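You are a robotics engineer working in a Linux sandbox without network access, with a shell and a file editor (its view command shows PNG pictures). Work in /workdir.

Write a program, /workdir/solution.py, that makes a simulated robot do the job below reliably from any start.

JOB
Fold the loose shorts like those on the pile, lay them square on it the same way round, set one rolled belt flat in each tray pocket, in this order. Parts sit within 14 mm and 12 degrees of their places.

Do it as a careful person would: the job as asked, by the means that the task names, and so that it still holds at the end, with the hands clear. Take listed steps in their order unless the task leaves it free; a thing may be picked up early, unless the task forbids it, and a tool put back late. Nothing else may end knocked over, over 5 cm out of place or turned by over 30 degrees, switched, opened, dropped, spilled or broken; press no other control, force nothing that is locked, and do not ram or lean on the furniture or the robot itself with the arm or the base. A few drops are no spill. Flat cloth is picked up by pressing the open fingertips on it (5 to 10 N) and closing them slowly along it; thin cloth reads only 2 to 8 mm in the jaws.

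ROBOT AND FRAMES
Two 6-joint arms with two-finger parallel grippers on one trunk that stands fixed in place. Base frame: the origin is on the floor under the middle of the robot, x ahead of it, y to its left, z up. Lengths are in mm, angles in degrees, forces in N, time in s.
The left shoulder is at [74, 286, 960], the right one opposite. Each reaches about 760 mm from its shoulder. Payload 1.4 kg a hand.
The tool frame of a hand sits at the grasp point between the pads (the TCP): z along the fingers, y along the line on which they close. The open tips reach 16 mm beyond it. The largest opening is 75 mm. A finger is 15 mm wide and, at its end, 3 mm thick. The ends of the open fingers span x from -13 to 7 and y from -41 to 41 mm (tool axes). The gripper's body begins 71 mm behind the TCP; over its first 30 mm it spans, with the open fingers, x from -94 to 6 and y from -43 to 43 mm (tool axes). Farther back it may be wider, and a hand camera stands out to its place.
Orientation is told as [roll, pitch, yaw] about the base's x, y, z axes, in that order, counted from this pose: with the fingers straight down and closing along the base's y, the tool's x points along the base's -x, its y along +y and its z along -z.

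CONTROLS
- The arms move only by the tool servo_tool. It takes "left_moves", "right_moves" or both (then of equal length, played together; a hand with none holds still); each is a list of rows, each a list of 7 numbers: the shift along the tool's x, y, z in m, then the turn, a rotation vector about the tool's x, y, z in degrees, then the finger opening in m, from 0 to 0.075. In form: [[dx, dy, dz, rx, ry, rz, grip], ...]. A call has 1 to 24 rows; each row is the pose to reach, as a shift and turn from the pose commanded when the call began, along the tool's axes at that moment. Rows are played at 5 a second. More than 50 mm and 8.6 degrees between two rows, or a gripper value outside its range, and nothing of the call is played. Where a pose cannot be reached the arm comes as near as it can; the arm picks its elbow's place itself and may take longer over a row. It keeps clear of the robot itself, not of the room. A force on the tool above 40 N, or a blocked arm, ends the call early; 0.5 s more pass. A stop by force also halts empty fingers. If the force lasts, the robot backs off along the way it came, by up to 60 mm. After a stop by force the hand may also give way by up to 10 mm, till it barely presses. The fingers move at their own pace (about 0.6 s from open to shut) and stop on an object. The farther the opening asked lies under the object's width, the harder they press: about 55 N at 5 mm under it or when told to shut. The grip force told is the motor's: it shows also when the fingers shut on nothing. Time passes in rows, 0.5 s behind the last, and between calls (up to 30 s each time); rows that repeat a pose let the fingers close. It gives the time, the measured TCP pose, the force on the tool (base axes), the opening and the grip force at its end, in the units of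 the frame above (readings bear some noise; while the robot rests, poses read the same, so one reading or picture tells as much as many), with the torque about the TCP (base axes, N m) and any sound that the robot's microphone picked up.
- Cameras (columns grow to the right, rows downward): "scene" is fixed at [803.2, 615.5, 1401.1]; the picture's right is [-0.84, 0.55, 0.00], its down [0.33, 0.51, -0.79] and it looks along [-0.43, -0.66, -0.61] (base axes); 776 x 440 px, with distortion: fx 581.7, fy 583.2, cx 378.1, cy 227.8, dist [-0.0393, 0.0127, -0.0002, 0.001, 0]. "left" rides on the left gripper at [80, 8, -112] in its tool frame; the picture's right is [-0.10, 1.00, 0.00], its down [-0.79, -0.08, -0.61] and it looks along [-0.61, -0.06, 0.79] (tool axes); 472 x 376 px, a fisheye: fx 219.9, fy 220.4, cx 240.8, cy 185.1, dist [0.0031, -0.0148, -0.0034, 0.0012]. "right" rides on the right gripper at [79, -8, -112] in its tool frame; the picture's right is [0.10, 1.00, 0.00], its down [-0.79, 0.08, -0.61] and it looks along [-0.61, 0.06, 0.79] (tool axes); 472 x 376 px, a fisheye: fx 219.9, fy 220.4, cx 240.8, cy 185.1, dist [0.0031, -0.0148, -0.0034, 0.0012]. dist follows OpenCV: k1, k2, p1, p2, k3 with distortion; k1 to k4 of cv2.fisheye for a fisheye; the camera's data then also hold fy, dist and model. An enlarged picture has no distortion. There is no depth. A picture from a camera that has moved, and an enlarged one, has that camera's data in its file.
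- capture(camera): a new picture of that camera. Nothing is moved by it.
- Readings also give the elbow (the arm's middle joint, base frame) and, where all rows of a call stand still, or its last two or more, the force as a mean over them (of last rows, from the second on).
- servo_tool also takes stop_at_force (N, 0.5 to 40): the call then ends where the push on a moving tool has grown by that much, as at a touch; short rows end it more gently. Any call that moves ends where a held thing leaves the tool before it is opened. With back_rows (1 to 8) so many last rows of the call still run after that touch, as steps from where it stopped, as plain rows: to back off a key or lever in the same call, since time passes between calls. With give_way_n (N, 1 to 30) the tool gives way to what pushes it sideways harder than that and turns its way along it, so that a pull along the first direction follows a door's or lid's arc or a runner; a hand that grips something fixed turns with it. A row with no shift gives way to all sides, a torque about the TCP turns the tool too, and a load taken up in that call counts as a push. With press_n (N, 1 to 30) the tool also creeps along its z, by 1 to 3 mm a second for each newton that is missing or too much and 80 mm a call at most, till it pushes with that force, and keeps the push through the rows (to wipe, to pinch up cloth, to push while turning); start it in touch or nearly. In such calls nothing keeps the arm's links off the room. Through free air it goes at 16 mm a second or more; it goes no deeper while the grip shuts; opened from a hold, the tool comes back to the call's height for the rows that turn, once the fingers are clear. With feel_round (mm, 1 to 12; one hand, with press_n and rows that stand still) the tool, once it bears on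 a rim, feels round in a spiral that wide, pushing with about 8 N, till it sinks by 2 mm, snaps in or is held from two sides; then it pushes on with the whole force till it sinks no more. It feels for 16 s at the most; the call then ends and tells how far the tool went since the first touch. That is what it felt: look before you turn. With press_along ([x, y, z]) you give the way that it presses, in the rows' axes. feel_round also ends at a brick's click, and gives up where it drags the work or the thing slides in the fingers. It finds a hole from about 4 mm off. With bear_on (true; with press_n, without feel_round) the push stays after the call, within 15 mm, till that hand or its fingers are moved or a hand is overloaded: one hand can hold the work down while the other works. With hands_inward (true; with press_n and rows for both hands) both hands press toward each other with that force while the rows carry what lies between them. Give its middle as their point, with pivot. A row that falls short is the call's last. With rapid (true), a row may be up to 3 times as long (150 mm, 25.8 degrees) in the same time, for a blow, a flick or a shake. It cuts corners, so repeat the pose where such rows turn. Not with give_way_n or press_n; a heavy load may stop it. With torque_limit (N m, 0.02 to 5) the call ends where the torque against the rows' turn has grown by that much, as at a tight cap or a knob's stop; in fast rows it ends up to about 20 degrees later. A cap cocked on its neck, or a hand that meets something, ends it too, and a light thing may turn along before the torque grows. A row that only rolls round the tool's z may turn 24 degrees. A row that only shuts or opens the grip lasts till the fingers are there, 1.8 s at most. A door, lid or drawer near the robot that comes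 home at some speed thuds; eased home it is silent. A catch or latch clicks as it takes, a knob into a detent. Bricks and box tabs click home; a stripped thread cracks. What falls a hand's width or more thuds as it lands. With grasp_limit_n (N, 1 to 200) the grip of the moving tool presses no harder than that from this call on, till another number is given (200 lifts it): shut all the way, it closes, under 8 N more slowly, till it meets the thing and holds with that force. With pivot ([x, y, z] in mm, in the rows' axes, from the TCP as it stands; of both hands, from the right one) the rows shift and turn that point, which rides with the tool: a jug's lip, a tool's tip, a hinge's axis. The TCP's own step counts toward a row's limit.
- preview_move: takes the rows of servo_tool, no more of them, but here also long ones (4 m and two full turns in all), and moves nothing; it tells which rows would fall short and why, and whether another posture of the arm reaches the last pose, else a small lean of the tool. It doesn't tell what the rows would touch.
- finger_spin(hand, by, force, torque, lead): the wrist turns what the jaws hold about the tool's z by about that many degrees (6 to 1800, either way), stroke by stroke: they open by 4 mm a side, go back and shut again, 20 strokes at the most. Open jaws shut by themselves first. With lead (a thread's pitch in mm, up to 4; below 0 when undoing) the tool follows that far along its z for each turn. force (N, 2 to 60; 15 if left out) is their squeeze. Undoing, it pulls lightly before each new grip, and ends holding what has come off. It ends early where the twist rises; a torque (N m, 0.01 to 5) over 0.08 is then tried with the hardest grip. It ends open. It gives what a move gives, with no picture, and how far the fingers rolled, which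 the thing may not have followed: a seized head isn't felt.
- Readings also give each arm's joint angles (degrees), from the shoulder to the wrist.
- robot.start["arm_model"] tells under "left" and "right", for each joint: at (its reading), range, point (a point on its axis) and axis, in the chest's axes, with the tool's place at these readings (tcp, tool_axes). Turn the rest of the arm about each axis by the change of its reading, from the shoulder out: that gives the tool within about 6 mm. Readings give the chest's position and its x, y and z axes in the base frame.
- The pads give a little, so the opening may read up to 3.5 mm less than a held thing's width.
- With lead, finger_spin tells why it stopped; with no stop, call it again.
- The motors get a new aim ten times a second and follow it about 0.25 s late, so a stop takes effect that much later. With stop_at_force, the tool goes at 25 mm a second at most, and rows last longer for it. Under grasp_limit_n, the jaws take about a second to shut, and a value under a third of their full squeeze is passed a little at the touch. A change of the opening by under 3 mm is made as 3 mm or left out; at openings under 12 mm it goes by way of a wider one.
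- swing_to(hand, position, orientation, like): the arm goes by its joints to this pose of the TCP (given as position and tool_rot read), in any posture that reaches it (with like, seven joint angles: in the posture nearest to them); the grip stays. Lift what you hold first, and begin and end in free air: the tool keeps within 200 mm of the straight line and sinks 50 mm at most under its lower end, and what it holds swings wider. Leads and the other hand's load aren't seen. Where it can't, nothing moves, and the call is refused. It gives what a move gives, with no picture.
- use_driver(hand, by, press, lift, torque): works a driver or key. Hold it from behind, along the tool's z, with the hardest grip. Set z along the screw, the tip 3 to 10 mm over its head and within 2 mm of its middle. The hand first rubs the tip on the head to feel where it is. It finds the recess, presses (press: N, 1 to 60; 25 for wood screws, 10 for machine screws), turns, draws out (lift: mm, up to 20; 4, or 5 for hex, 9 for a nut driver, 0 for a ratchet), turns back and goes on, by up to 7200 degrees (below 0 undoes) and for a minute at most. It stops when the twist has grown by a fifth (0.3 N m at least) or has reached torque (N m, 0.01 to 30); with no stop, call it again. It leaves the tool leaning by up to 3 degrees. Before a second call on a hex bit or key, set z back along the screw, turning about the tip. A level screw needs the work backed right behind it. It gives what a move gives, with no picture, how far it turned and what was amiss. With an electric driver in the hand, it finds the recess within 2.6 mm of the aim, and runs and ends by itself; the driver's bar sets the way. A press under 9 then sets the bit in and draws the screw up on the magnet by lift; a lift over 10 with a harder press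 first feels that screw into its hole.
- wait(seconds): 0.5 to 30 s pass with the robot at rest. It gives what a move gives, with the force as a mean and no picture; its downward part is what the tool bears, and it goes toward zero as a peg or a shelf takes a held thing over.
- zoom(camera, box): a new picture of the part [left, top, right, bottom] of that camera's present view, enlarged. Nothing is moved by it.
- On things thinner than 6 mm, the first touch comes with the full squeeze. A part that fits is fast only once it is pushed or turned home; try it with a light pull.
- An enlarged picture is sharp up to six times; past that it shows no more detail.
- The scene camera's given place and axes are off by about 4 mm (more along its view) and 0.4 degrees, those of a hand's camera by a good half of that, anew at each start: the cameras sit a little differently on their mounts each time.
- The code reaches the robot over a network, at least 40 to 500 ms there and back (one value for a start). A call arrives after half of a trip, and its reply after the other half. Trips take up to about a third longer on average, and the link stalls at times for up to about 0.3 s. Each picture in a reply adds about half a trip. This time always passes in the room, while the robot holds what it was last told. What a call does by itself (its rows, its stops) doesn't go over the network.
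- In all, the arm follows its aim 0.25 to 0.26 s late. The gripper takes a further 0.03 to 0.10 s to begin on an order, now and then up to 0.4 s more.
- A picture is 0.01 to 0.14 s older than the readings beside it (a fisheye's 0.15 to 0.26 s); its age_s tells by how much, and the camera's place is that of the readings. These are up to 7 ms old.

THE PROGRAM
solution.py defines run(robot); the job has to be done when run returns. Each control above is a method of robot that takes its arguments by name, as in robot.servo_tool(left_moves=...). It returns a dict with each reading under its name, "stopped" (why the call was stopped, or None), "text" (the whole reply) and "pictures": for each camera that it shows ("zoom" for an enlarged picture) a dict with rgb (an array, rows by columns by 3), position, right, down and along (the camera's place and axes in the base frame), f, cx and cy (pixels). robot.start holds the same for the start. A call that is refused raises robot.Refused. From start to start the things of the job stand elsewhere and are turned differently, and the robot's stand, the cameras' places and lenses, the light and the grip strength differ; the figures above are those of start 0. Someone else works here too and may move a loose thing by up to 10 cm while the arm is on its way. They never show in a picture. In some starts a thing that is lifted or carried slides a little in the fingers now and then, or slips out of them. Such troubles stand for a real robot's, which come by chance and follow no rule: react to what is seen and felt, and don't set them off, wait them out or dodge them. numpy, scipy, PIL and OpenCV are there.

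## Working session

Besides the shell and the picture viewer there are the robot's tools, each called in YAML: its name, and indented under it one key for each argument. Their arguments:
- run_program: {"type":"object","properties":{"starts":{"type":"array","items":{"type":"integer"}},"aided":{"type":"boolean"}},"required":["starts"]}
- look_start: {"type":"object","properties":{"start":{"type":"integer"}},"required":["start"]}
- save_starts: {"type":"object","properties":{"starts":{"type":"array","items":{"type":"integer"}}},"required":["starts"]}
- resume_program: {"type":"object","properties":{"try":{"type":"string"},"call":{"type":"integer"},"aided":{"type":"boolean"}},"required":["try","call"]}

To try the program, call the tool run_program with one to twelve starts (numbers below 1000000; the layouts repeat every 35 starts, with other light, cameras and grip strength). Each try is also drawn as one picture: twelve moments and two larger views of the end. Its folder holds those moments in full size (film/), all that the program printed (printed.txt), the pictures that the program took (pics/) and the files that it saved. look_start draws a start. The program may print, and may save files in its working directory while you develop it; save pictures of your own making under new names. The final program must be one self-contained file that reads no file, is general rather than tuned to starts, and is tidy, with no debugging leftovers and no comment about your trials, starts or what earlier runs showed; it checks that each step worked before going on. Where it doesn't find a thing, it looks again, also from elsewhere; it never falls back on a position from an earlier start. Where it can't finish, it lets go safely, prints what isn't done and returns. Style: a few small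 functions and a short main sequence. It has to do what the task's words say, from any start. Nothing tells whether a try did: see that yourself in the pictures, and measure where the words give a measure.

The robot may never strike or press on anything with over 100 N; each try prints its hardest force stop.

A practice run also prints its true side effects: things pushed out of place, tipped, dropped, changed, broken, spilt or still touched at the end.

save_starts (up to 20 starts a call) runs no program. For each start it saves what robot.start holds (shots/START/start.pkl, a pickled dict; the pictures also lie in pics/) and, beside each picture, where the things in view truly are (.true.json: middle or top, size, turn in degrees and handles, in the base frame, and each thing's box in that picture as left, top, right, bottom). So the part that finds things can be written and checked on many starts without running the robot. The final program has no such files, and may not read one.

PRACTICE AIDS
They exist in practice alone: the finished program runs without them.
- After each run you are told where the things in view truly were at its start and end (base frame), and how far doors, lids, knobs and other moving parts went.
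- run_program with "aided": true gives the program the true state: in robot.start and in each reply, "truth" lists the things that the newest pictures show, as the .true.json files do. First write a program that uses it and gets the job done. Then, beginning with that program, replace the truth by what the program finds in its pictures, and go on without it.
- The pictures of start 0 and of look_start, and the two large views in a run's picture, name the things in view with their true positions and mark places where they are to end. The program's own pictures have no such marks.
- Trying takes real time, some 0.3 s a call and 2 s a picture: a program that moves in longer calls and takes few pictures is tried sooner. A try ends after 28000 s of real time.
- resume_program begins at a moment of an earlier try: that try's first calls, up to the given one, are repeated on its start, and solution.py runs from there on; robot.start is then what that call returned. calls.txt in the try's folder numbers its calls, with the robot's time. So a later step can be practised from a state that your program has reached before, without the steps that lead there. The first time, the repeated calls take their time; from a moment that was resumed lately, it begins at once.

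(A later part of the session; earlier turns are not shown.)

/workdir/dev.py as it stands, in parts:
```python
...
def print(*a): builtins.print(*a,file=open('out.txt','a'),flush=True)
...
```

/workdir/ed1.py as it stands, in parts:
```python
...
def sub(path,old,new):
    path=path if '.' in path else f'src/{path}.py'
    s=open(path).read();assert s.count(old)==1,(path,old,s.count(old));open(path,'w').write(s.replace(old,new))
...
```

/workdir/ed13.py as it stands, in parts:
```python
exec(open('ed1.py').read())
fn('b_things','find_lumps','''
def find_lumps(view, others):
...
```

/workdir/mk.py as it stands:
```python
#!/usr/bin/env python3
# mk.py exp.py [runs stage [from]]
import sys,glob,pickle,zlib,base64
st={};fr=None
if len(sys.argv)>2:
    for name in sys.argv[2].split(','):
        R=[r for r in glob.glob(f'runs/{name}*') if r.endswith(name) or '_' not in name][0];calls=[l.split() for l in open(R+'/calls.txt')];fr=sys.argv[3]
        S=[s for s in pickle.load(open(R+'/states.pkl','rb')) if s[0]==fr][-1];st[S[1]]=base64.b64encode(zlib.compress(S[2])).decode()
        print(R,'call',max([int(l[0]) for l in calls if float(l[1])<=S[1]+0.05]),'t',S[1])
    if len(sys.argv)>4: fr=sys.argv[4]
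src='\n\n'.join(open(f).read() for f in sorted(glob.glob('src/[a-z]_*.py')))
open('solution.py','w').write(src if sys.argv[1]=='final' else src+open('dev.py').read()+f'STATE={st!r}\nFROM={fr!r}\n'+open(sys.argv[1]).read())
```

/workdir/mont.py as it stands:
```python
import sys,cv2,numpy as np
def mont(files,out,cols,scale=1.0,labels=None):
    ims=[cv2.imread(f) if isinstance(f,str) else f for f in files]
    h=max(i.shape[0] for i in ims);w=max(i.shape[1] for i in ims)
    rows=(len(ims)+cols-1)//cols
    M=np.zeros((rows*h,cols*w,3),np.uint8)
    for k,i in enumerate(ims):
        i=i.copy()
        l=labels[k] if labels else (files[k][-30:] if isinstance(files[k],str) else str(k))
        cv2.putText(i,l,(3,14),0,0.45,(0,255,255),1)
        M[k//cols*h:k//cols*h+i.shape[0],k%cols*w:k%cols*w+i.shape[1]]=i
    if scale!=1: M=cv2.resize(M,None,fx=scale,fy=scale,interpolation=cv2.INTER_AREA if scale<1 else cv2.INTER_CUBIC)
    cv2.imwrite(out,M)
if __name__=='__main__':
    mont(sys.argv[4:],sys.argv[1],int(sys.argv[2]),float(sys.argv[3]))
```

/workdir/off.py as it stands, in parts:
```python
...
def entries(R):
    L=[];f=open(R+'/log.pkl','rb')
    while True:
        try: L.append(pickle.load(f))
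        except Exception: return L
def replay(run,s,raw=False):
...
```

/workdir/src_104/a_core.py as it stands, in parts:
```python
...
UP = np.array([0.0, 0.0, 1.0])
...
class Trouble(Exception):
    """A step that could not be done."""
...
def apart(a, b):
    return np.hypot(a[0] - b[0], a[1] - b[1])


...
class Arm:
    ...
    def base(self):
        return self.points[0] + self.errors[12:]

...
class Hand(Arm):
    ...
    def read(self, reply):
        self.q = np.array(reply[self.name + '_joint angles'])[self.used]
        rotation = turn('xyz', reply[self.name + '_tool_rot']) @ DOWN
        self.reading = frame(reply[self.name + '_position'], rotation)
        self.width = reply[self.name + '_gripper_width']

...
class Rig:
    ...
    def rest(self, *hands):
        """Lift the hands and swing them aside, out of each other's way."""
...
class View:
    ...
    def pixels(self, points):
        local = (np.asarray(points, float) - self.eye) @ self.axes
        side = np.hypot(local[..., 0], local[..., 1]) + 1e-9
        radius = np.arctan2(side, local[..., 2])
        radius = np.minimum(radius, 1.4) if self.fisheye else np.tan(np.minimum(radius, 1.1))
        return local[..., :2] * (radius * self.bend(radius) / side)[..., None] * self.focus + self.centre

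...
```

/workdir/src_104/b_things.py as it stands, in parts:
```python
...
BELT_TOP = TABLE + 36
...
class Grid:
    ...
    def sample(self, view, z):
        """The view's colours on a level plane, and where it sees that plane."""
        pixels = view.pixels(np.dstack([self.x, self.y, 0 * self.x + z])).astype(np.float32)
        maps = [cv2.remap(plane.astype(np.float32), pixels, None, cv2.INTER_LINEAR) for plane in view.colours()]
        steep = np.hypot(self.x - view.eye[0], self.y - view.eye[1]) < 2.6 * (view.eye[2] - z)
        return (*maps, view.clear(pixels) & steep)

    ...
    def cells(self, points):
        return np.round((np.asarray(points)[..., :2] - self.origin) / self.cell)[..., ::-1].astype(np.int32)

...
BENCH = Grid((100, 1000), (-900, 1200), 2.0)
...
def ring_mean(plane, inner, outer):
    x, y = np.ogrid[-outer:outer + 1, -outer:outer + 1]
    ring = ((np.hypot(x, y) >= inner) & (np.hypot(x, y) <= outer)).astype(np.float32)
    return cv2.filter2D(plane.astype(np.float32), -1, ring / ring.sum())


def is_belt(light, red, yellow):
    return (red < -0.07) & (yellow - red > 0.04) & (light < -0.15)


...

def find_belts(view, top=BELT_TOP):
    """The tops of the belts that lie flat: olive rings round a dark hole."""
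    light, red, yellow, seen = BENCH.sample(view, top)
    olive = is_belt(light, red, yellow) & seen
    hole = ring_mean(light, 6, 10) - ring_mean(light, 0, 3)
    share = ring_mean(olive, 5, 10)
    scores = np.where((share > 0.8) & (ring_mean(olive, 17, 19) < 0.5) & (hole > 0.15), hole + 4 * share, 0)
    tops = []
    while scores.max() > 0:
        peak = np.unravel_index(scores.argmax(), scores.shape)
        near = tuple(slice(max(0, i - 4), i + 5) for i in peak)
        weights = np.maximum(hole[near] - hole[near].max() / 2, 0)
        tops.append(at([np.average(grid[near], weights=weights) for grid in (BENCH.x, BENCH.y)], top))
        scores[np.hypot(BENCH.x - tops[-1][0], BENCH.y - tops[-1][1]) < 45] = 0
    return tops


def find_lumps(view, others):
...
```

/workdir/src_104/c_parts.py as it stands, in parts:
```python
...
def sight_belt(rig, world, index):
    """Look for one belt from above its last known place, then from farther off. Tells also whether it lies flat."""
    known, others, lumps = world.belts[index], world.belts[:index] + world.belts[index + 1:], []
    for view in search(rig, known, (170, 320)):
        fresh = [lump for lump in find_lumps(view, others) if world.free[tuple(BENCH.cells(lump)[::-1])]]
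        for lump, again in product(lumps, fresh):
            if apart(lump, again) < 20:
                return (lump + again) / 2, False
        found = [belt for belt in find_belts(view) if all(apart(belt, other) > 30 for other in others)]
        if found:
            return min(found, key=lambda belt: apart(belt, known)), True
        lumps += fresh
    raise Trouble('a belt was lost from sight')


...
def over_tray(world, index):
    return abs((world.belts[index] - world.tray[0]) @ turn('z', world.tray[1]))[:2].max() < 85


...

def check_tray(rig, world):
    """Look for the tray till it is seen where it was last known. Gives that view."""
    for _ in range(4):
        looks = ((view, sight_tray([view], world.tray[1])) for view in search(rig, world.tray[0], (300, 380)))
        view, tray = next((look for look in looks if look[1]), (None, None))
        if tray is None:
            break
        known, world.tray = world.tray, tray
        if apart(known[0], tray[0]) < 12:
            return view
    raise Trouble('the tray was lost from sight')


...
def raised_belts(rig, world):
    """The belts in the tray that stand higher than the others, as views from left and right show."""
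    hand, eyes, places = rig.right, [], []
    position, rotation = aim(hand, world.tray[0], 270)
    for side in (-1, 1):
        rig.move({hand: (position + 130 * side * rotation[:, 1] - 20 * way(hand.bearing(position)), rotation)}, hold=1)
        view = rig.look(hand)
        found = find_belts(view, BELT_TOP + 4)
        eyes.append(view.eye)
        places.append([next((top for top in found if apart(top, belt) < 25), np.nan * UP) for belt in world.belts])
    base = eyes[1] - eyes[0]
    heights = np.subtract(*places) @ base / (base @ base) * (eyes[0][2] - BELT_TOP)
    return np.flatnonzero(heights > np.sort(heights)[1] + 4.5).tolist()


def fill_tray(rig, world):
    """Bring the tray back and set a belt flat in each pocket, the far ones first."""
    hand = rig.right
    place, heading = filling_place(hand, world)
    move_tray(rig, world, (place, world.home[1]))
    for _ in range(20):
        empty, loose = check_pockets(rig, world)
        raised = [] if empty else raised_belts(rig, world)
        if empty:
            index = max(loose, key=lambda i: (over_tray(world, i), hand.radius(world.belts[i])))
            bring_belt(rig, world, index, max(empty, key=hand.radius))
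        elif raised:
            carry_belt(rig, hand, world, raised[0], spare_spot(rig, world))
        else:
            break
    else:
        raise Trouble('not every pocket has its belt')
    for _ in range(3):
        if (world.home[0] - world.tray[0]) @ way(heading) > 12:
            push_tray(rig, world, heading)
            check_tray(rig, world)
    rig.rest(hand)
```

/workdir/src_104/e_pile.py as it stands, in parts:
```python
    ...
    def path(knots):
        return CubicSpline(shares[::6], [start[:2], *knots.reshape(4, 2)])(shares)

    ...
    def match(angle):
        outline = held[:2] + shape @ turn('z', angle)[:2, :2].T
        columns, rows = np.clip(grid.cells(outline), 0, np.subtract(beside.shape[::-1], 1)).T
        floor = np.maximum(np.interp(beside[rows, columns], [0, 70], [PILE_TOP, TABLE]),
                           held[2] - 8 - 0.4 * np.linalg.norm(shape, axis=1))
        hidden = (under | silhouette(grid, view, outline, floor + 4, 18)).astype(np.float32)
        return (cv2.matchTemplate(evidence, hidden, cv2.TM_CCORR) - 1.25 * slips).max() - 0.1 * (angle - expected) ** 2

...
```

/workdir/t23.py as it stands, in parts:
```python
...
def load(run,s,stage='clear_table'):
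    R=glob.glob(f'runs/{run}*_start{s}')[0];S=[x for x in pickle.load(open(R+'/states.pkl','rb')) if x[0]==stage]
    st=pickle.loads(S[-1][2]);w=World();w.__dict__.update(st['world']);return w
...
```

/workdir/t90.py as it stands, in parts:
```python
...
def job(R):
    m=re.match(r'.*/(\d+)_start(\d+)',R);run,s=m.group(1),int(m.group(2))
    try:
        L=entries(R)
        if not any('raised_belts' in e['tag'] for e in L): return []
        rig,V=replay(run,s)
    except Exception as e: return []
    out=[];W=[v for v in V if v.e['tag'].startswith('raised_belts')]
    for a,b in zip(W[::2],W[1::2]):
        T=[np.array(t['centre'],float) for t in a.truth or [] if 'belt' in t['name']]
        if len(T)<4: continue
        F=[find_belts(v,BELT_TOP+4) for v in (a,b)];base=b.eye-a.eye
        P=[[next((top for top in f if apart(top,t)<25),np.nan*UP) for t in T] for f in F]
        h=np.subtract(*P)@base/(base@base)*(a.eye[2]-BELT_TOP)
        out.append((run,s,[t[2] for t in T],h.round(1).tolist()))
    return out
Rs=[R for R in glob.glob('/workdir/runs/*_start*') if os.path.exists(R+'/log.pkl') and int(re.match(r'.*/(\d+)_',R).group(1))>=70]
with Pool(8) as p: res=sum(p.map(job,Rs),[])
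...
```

View /workdir/v/a.png

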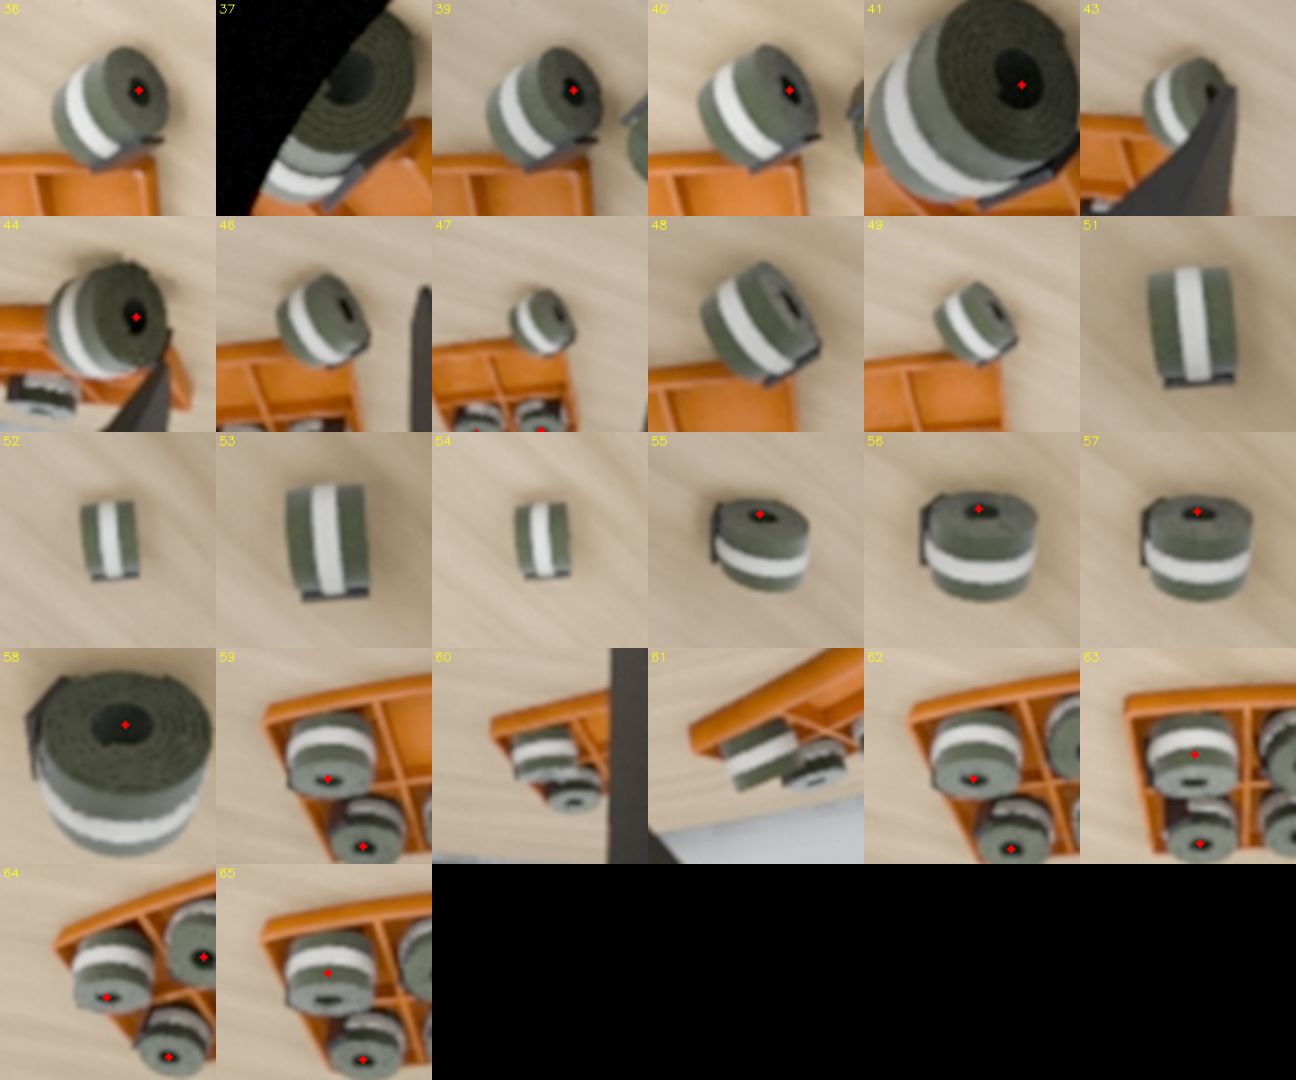

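```bash
cd /workdir && cat > t92.py <<'E'
from off import *
import re,os,time
from multiprocessing import Pool
def job(R):
    m=re.match(r'.*/(\d+)_start(\d+)',R);run,s=m.group(1),int(m.group(2))
    try: rig,V=replay(run,s)
    except Exception as e: return []
    out=[]
    for i,v in enumerate(V):
        tag=v.e['tag']
        if not any(k in tag for k in ('search','raised_belts')) and not (i<26 and i%4==0): continue
        T=[np.array(t['centre'],float) for t in v.truth or [] if 'belt' in t['name']]
        if not T: continue
        top=BELT_TOP+(4 if any(abs(t[2]-762)<1 for t in T) else 0)
        F=find_belts(v,top)
        if not F: continue
        light, red, yellow, seen = BENCH.sample(v, top)
        share=ring_mean(is_belt(light, red, yellow) & seen,5,10)
        for p in F:
            t=min(T,key=lambda t:apart(p,t))
            out.append((run,s,i,tag[:12],v.name,round(float(share[tuple(BENCH.cells(p)[::-1])]),2),int(apart(p,t)),int(t[2])))
    return out
Rs=[R for R in sorted(glob.glob('/workdir/runs/*_start*')) if os.path.exists(R+'/log.pkl') and int(re.match(r'.*/(\d+)_',R).group(1))>=93][::2]
print(len(Rs))
with Pool(2) as p: res=sum(p.map(job,Rs),[])
pickle.dump(res,open('t92.pkl','wb'))
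good=[r for r in res if r[7]<=763 and r[6]<12 and r[3][:4] in('peek','rais')]
print(len(good),np.percentile([r[5] for r in good],[0,.5,1,2,5,10,50]))
print([r for r in good if r[5]<.84])
tour=[r for r in res if r[3][:4] not in('peek','rais')]
print(len(tour),np.percentile([r[5] for r in tour],[0,.5,1,2,5,10,50]))
print([r for r in res if r[7]>763])
print([r for r in res if r[7]<=763 and r[6]>=12 and r[3][:4] in('peek','rais')])
E
time timeout 280 python3 t92.py
```

```text
34
[Errno 2] No such file or directory: '/workdir/runs/100_start221/states.pkl'
1782 [0.54 0.67 0.71 0.77 0.92 0.97 1.  ]
[('093', 144, 29, 'peek<search', 'right', 0.8, 2, 758), ('093', 144, 38, 'peek<search', 'right', 0.63, 4, 758), ('093', 144, 57, 'peek<search', 'right', 0.65, 4, 758), ('093', 144, 65, 'peek<search', 'right', 0.69, 7, 762), ('093', 52, 66, 'peek<search', 'right', 0.65, 5, 762), ('093', 55, 38, 'peek<search', 'right', 0.74, 2, 758), ('093', 58, 31, 'peek<search', 'right', 0.83, 5, 758), ('093', 60, 33, 'peek<search', 'right', 0.63, 1, 758), ('093', 60, 58, 'peek<search', 'right', 0.7, 2, 758), ('093', 60, 59, 'peek<search', 'right', 0.62, 1, 758), ('093', 63, 33, 'peek<search', 'right', 0.72, 4, 758), ('094', 64, 31, 'peek<search', 'right', 0.72, 5, 758), ('094', 64, 34, 'peek<search', 'right', 0.69, 2, 758), ('094', 68, 38, 'peek<search', 'right', 0.63, 3, 758), ('094', 68, 85, 'peek<search', 'right', 0.76, 3, 758), ('094', 68, 86, 'peek<search', 'right', 0.79, 3, 758), ('094', 68, 87, 'peek<search', 'right', 0.79, 4, 758), ('094', 71, 30, 'peek<search', 'right', 0.71, 8, 758), ('094', 71, 31, 'peek<search', 'right', 0.74, 3, 758), ('094', 71, 38, 'peek<search', 'right', 0.8, 2, 758), ('094', 71, 38, 'peek<search', 'right', 0.68, 3, 758), ('094', 71, 39, 'peek<search', 'right', 0.81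, 3, 758), ('094', 71, 40, 'peek<search', 'right', 0.83, 2, 758), ('094', 71, 40, 'peek<search', 'right', 0.77, 3, 758), ('095', 100, 35, 'peek<search', 'right', 0.59, 3, 758), ('095', 104, 29, 'peek<search', 'right', 0.71, 4, 758), ('095', 104, 31, 'peek<search', 'right', 0.65, 4, 758), ('095', 104, 62, 'peek<search', 'right', 0.79, 3, 758), ('095', 104, 66, 'peek<search', 'right', 0.75, 7, 762), ('095', 130, 38, 'peek<search', 'right', 0.82, 1, 758), ('095', 130, 73, 'peek<search', 'right', 0.79, 2, 762), ('095', 82, 36, 'peek<search', 'right', 0.79, 5, 758), ('095', 82, 37, 'peek<search', 'right', 0.81, 3, 758), ('095', 84, 31, 'peek<search', 'right', 0.72, 3, 758), ('095', 91, 57, 'peek<search', 'right', 0.79, 4, 758), ('096', 105, 44, 'peek<search', 'right', 0.7, 4, 758), ('096', 108, 69, 'peek<search', 'right', 0.76, 7, 762), ('096', 119, 32, 'peek<search', 'right', 0.71, 5, 758), ('096', 146, 31, 'peek<search', 'right', 0.76, 2, 758), ('096', 146, 73, 'peek<search', 'right', 0.79, 6, 758), ('096', 146, 79, 'peek<search', 'right', 0.76, 10, 762), ('096', 165, 65, 'peek<search', 'right', 0.83, 2, 758), ('099', 151, 68, 'peek<search', 'right', 0.69, 2, 758), ('099', 151, 81, 'peek<search', 'right', 0.72, 6, 762), ('099', 153, 40, 'peek<search', 'right', 0.75, 7, 758), ('099', 153, 40, 'peek<search', 'right', 0.69, 6, 758), ('099', 153, 65, 'peek<search', 'right', 0.77, 7, 758), ('099', 158, 33, 'peek<search', 'right', 0.54, 4, 758), ('099', 164, 29, 'peek<search', 'right', 0.83, 4, 758), ('099', 168, 32, 'peek<search', 'right', 0.67, 6, 758), ('104', 111, 29, 'peek<search', 'right', 0.69, 6, 758), ('104', 146, 38, 'peek<search', 'right', 0.73, 8, 758), ('104', 146, 41, 'peek<search', 'right', 0.78, 6, 762), ('104', 146, 62, 'peek<search', 'right', 0.77, 4, 758), ('104',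 60, 31, 'peek<search', 'right', 0.79, 3, 758)]
644 [0.62 0.66 0.69 0.74 0.83 0.93 1.  ]
[('093', 144, 68, 'peek<search', 'right', 1.0, 2, 769), ('093', 144, 69, 'raised_belts', 'right', 1.0, 3, 769), ('093', 144, 70, 'raised_belts', 'right', 1.0, 4, 769), ('093', 60, 61, 'peek<search', 'right', 0.7, 100, 769), ('093', 60, 62, 'peek<search', 'right', 0.79, 14, 769), ('093', 60, 64, 'peek<search', 'right', 0.68, 11, 769), ('093', 60, 66, 'peek<search', 'right', 0.73, 12, 769), ('093', 60, 68, 'peek<search', 'right', 0.77, 11, 769), ('093', 60, 70, 'peek<search', 'right', 0.83, 11, 769), ('093', 60, 73, 'peek<search', 'right', 0.64, 13, 770), ('093', 60, 77, 'search<sight', 'scene', 1.0, 4, 772), ('093', 60, 80, 'search<sight', 'scene', 1.0, 5, 772), ('104', 60, 40, 'peek<search', 'right', 0.82, 165, 769), ('104', 60, 41, 'peek<search', 'right', 0.76, 15, 769), ('104', 60, 44, 'peek<search', 'right', 0.77, 11, 769), ('104', 60, 49, 'peek<search', 'right', 0.71, 11, 769), ('104', 60, 52, 'peek<search', 'right', 0.68, 10, 769), ('104', 60, 54, 'raised_belts', 'right', 0.63, 17, 769)]
[('093', 60, 61, 'peek<search', 'right', 1.0, 54, 758), ('094', 90, 36, 'peek<search', 'right', 0.79, 359, 758), ('095', 100, 34, 'peek<search', 'right', 0.79, 299, 758), ('095', 100, 63, 'peek<search', 'right', 0.8, 301, 758), ('095', 130, 63, 'peek<search', 'right', 1.0, 12, 762), ('095', 130, 65, 'peek<search', 'right', 1.0, 36, 762), ('095', 130, 65, 'peek<search', 'right', 1.0, 38, 762), ('096', 135, 37, 'peek<search', 'right', 0.79, 310, 758), ('099', 158, 31, 'peek<search', 'right', 0.68, 36, 758), ('099', 158, 35, 'peek<search', 'right', 0.78, 37, 758), ('099', 158, 37, 'peek<search', 'right', 0.76, 36, 758), ('099', 158, 39, 'peek<search', 'right', 0.6, 37, 758), ('104', 60, 40, 'peek<search',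 'right', 1.0, 94, 758)]
real	1m44.263s
user	2m59.396s
sys	0m18.655s
```

```bash
cd /workdir && cat > t93.py <<'E'
from off import *
res=pickle.load(open('t92.pkl','rb'))
bad=[r for r in res if r[7]<=763 and r[6]<12 and r[3][:4] in('peek','rais') and r[5]<.84]
ims=[];lab=[];cache={}
for r in bad:
    if (r[0],r[1]) not in cache: cache={(r[0],r[1]):replay(r[0],r[1])}
    rig,V=cache[r[0],r[1]];v=V[r[2]]
    T=[np.array(t['centre'],float) for t in v.truth or [] if 'belt' in t['name']]
    top=BELT_TOP+(4 if any(abs(t[2]-762)<1 for t in T) else 0)
    light, red, yellow, seen = BENCH.sample(v, top)
    share=ring_mean(is_belt(light, red, yellow) & seen,5,10)
    for p in find_belts(v,top):
        if abs(share[tuple(BENCH.cells(p)[::-1])]-r[5])<.006:
            c=v.pixels(p).astype(int)
            im=np.pad((255*(v.rgb[...,::-1]/255.)**.7).astype(np.uint8),((40,40),(40,40),(0,0)))
            cv2.circle(im,(int(c[0])+40,int(c[1])+40),1,(0,0,255),-1)
            ims.append(cv2.resize(im[c[1]+10:c[1]+70,c[0]+10:c[0]+70],(150,150),interpolation=cv2.INTER_CUBIC));lab.append(f'{c[0]},{c[1]} {r[5]}')
mont(ims,'v/a.png',10,.9,lab)
E
time python3 t93.py
```

```text
real	0m21.035s
user	0m20.287s
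sys	0m0.772s
```

View /workdir/v/a.png

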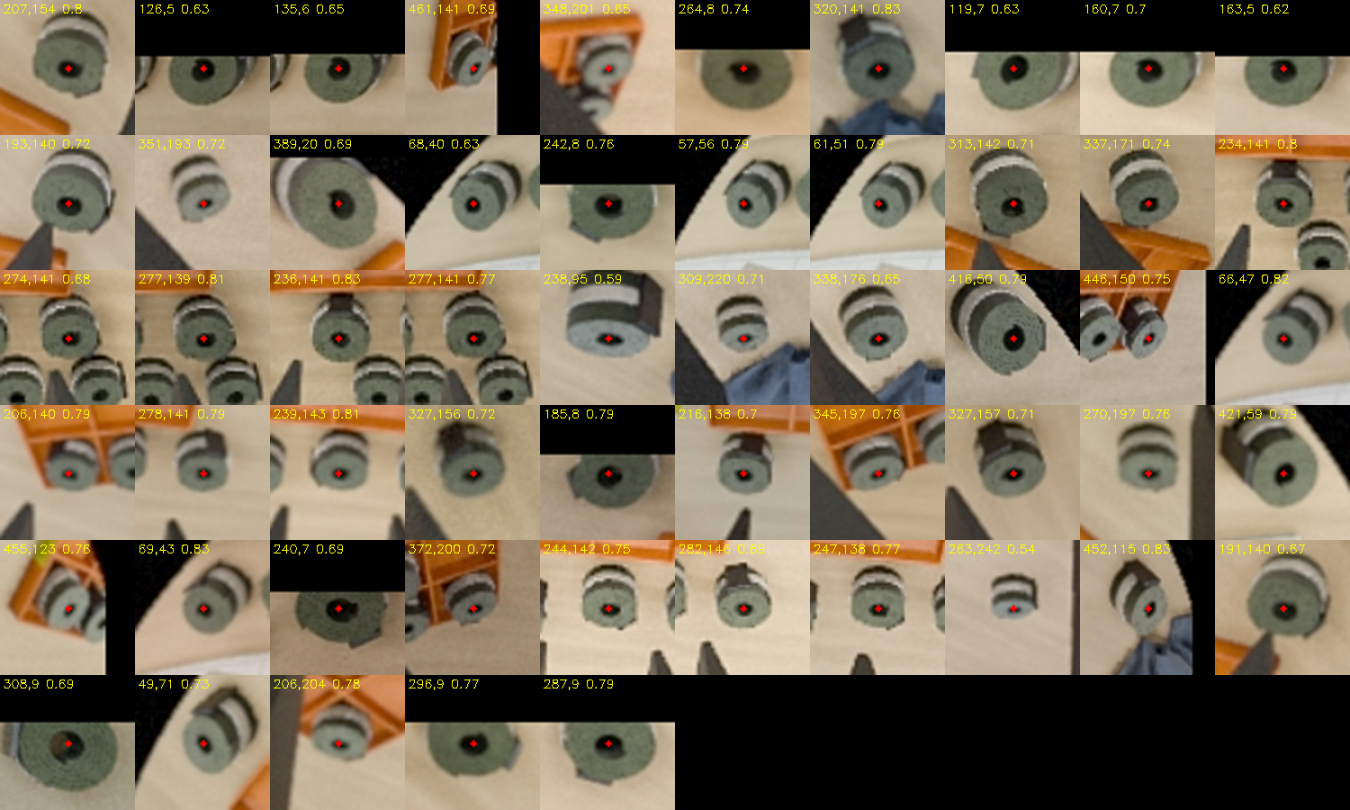

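```bash
cd /workdir && cat > ed15.py <<'E'
exec(open('ed1.py').read())
sub('b_things','''def find_belts(view, top=BELT_TOP):
    """The tops of the belts that lie flat: olive rings round a dark hole."""''','''def find_belts(view, top=BELT_TOP, whole=0):
    """The tops of the belts: olive rings round a dark hole. Only one that lies flat shows a whole ring."""''')
sub('b_things','''        scores[np.hypot(BENCH.x - tops[-1][0], BENCH.y - tops[-1][1]) < 45] = 0
    return tops
''','''        scores[np.hypot(BENCH.x - tops[-1][0], BENCH.y - tops[-1][1]) < 45] = 0
    broken = share < whole * ring_mean(seen, 5, 10)
    return [top for top in tops if not broken[tuple(BENCH.cells(top)[::-1])]]
''')
sub('c_parts','''        for lump, again in product(lumps, fresh):
            if apart(lump, again) < 20:
                return (lump + again) / 2, False
        found = [belt for belt in find_belts(view) if all(apart(belt, other) > 30 for other in others)]
        if found:
            return min(found, key=lambda belt: apart(belt, known)), True
''','''        found = [belt for belt in find_belts(view, whole=0 if over_tray(world, index) else 0.8)
                 if all(apart(belt, other) > 30 for other in others)]
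        if found:
            return min(found, key=lambda belt: apart(belt, known)), True
        for lump, again in product(lumps, fresh):
            if apart(lump, again) < 20:
                return (lump + again) / 2, False
''')
sub('c_parts','''    """The belts in the tray that stand higher than the others, as views from left and right show."""''','''    """The belts in the tray that lean or stand higher than the others, as views from left and right show."""''')
sub('c_parts','''        found = find_belts(view, BELT_TOP + 4)
        eyes''','''        found = find_belts(view, BELT_TOP + 4, whole=0.8)
        eyes''')
sub('c_parts','''np.flatnonzero(heights > np.sort(heights)[1] + 4.5).tolist()''','''np.flatnonzero(~(heights < np.sort(heights)[1] + 3.8)).tolist()''')
sub('c_parts','''    for _ in range(20):
        empty, loose''','''    for attempt in range(20):
        empty, loose''')
sub('c_parts','''        elif raised:
''','''        elif raised and attempt < 14:
''')
sub('c_parts','''            check_tray(rig, world)
    rig.rest(hand)
''','''            check_tray(rig, world)
    rig.rest(hand)
    if raised:
        raise Trouble('a belt does not lie flat in its pocket')
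''')
E
python3 ed15.py && cat > t94.py <<'E'
from off import *
import re,os
from multiprocessing import Pool
def job(R):
    m=re.match(r'.*/(\d+)_start(\d+)',R);run,s=m.group(1),int(m.group(2))
    try:
        L=entries(R)
        if not any('raised_belts' in e['tag'] for e in L): return []
        rig,V=replay(run,s)
    except Exception as e: return []
    out=[];W=[v for v in V if v.e['tag'].startswith('raised_belts')]
    for a,b in zip(W[::2],W[1::2]):
        T=[np.array(t['centre'],float) for t in a.truth or [] if 'belt' in t['name']]
        if len(T)<4: continue
        F=[find_belts(v,BELT_TOP+4,0.8) for v in (a,b)];base=b.eye-a.eye
        P=[[next((top for top in f if apart(top,t)<25),np.nan*UP) for t in T] for f in F]
        h=np.subtract(*P)@base/(base@base)*(a.eye[2]-BELT_TOP)
        out.append((run,s,[int(t[2]) for t in T],h.round(1).tolist(),np.flatnonzero(~(h<np.sort(h)[1]+3.8)).tolist()))
    return out
Rs=[R for R in glob.glob('/workdir/runs/*_start*') if os.path.exists(R+'/log.pkl') and int(re.match(r'.*/(\d+)_',R).group(1))>=70]
with Pool(2) as p: res=sum(p.map(job,Rs),[])
print(len(res), max(max(r[3])-sorted(r[3])[1] for r in res if not r[4]))
for r in res:
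    if r[4] or max(r[2])>763: print(r)
rig,V=replay('104',130)
for i in (36,39,40,55,56,57,62): print(i,np.round(find_belts(V[i],whole=.8)).tolist())
E
python3 t94.py; sed -n '/^def sight_belt/,/^def belt_grip/p' src/c_parts.py; cat src/f_main.py
```

```text
73 1.8000000000000003
('093', 144, [762, 769, 762, 762], [-1.7, 4.0, -0.7, -0.4], [1])
('104', 60, [769, 762, 762, 762], [nan, -0.7, -0.4, -0.6], [0])
('104', 130, [762, 762, 762, 770], [0.1, 0.0, 0.1, nan], [3])
36 [[426.0, 28.0, 776.0]]
39 [[459.0, -56.0, 776.0]]
40 [[458.0, -57.0, 776.0]]
55 [[628.0, -57.0, 776.0], [666.0, -118.0, 776.0]]
56 [[665.0, -118.0, 776.0]]
57 [[665.0, -116.0, 776.0]]
62 [[573.0, -102.0, 776.0], [633.0, -57.0, 776.0], [678.0, -113.0, 776.0]]
def sight_belt(rig, world, index):
    """Look for one belt from above its last known place, then from farther off. Tells also whether it lies flat."""
    known, others, lumps = world.belts[index], world.belts[:index] + world.belts[index + 1:], []
    for view in search(rig, known, (170, 320)):
        fresh = [lump for lump in find_lumps(view, others) if world.free[tuple(BENCH.cells(lump)[::-1])]]
        found = [belt for belt in find_belts(view, whole=0 if over_tray(world, index) else 0.8)
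                 if all(apart(belt, other) > 30 for other in others)]
        if found:
            return min(found, key=lambda belt: apart(belt, known)), True
        for lump, again in product(lumps, fresh):
            if apart(lump, again) < 20:
                return (lump + again) / 2, False
        lumps += fresh
    raise Trouble('a belt was lost from sight')


def belt_grip(hand, world, top, tilt):
# ---------------------------------------------------------------- the job

def let_go(rig):
    """Set down what the hands hold, open them and take them clear."""
    for hand in rig.hands:
        hand.restart()
        if hand.grip == 0 and hand.width > 1:
            rig.move({hand: (at(hand.goal[0], min(hand.goal[0][2], 810)), None)}, step=25)
    rig.move({hand: (None, None, min(75, hand.width + 25)) for hand in rig.hands}, hold=1)
    rig.rest(*rig.hands)


def attempt(rig, world, goal, steps):
    """Take the steps toward a goal. Tells whether they all worked."""
    try:
        for step in steps:
            step(rig, world)
        return True
    except (Trouble, rig.robot.Refused) as trouble:
        print(f'Not done: {goal} ({trouble}).')
        let_go(rig)
        return False


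def spare_shorts(rig, world):
    """If the shorts are left lying on the tray's place, have the tray filled where it waits."""
    if vote([rig.look()], TABLE + 4, is_cloth)[BENCH.fill(square(*world.home, 80))].mean() > 0.1:
        print('Not done: putting the tray back (the shorts lie on its place).')
        world.home = world.tray


FOLDING = [take_corner, draw_out, catch_corner, lay_out, take_spine, fold_along, take_middle, fold_across]
STACKING = [take_packet, tow, leave_packet]


def run(robot):
    rig, world = Rig(robot), World()
    if attempt(rig, world, 'the shorts and the belts', [survey, find_cloth]):
        if not attempt(rig, world, 'folding and stacking the shorts', [clear_table, *FOLDING, *STACKING]):
            spare_shorts(rig, world)
        attempt(rig, world, 'filling the tray', [fill_tray])
```

```bash
cd /workdir && ./mk.py final && cp solution.py final_105.py && cp -r src src_105 && python3 -m pyflakes solution.py; awk 'length>120' solution.py | head; wc -l solution.py; python3 -c "import ast;ast.parse(open('solution.py').read())"; grep -n -i "open(\|pickle\|truth\|debug" solution.py | head
```

```text
1711 solution.py
python3.13: No module named pyflakes
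```

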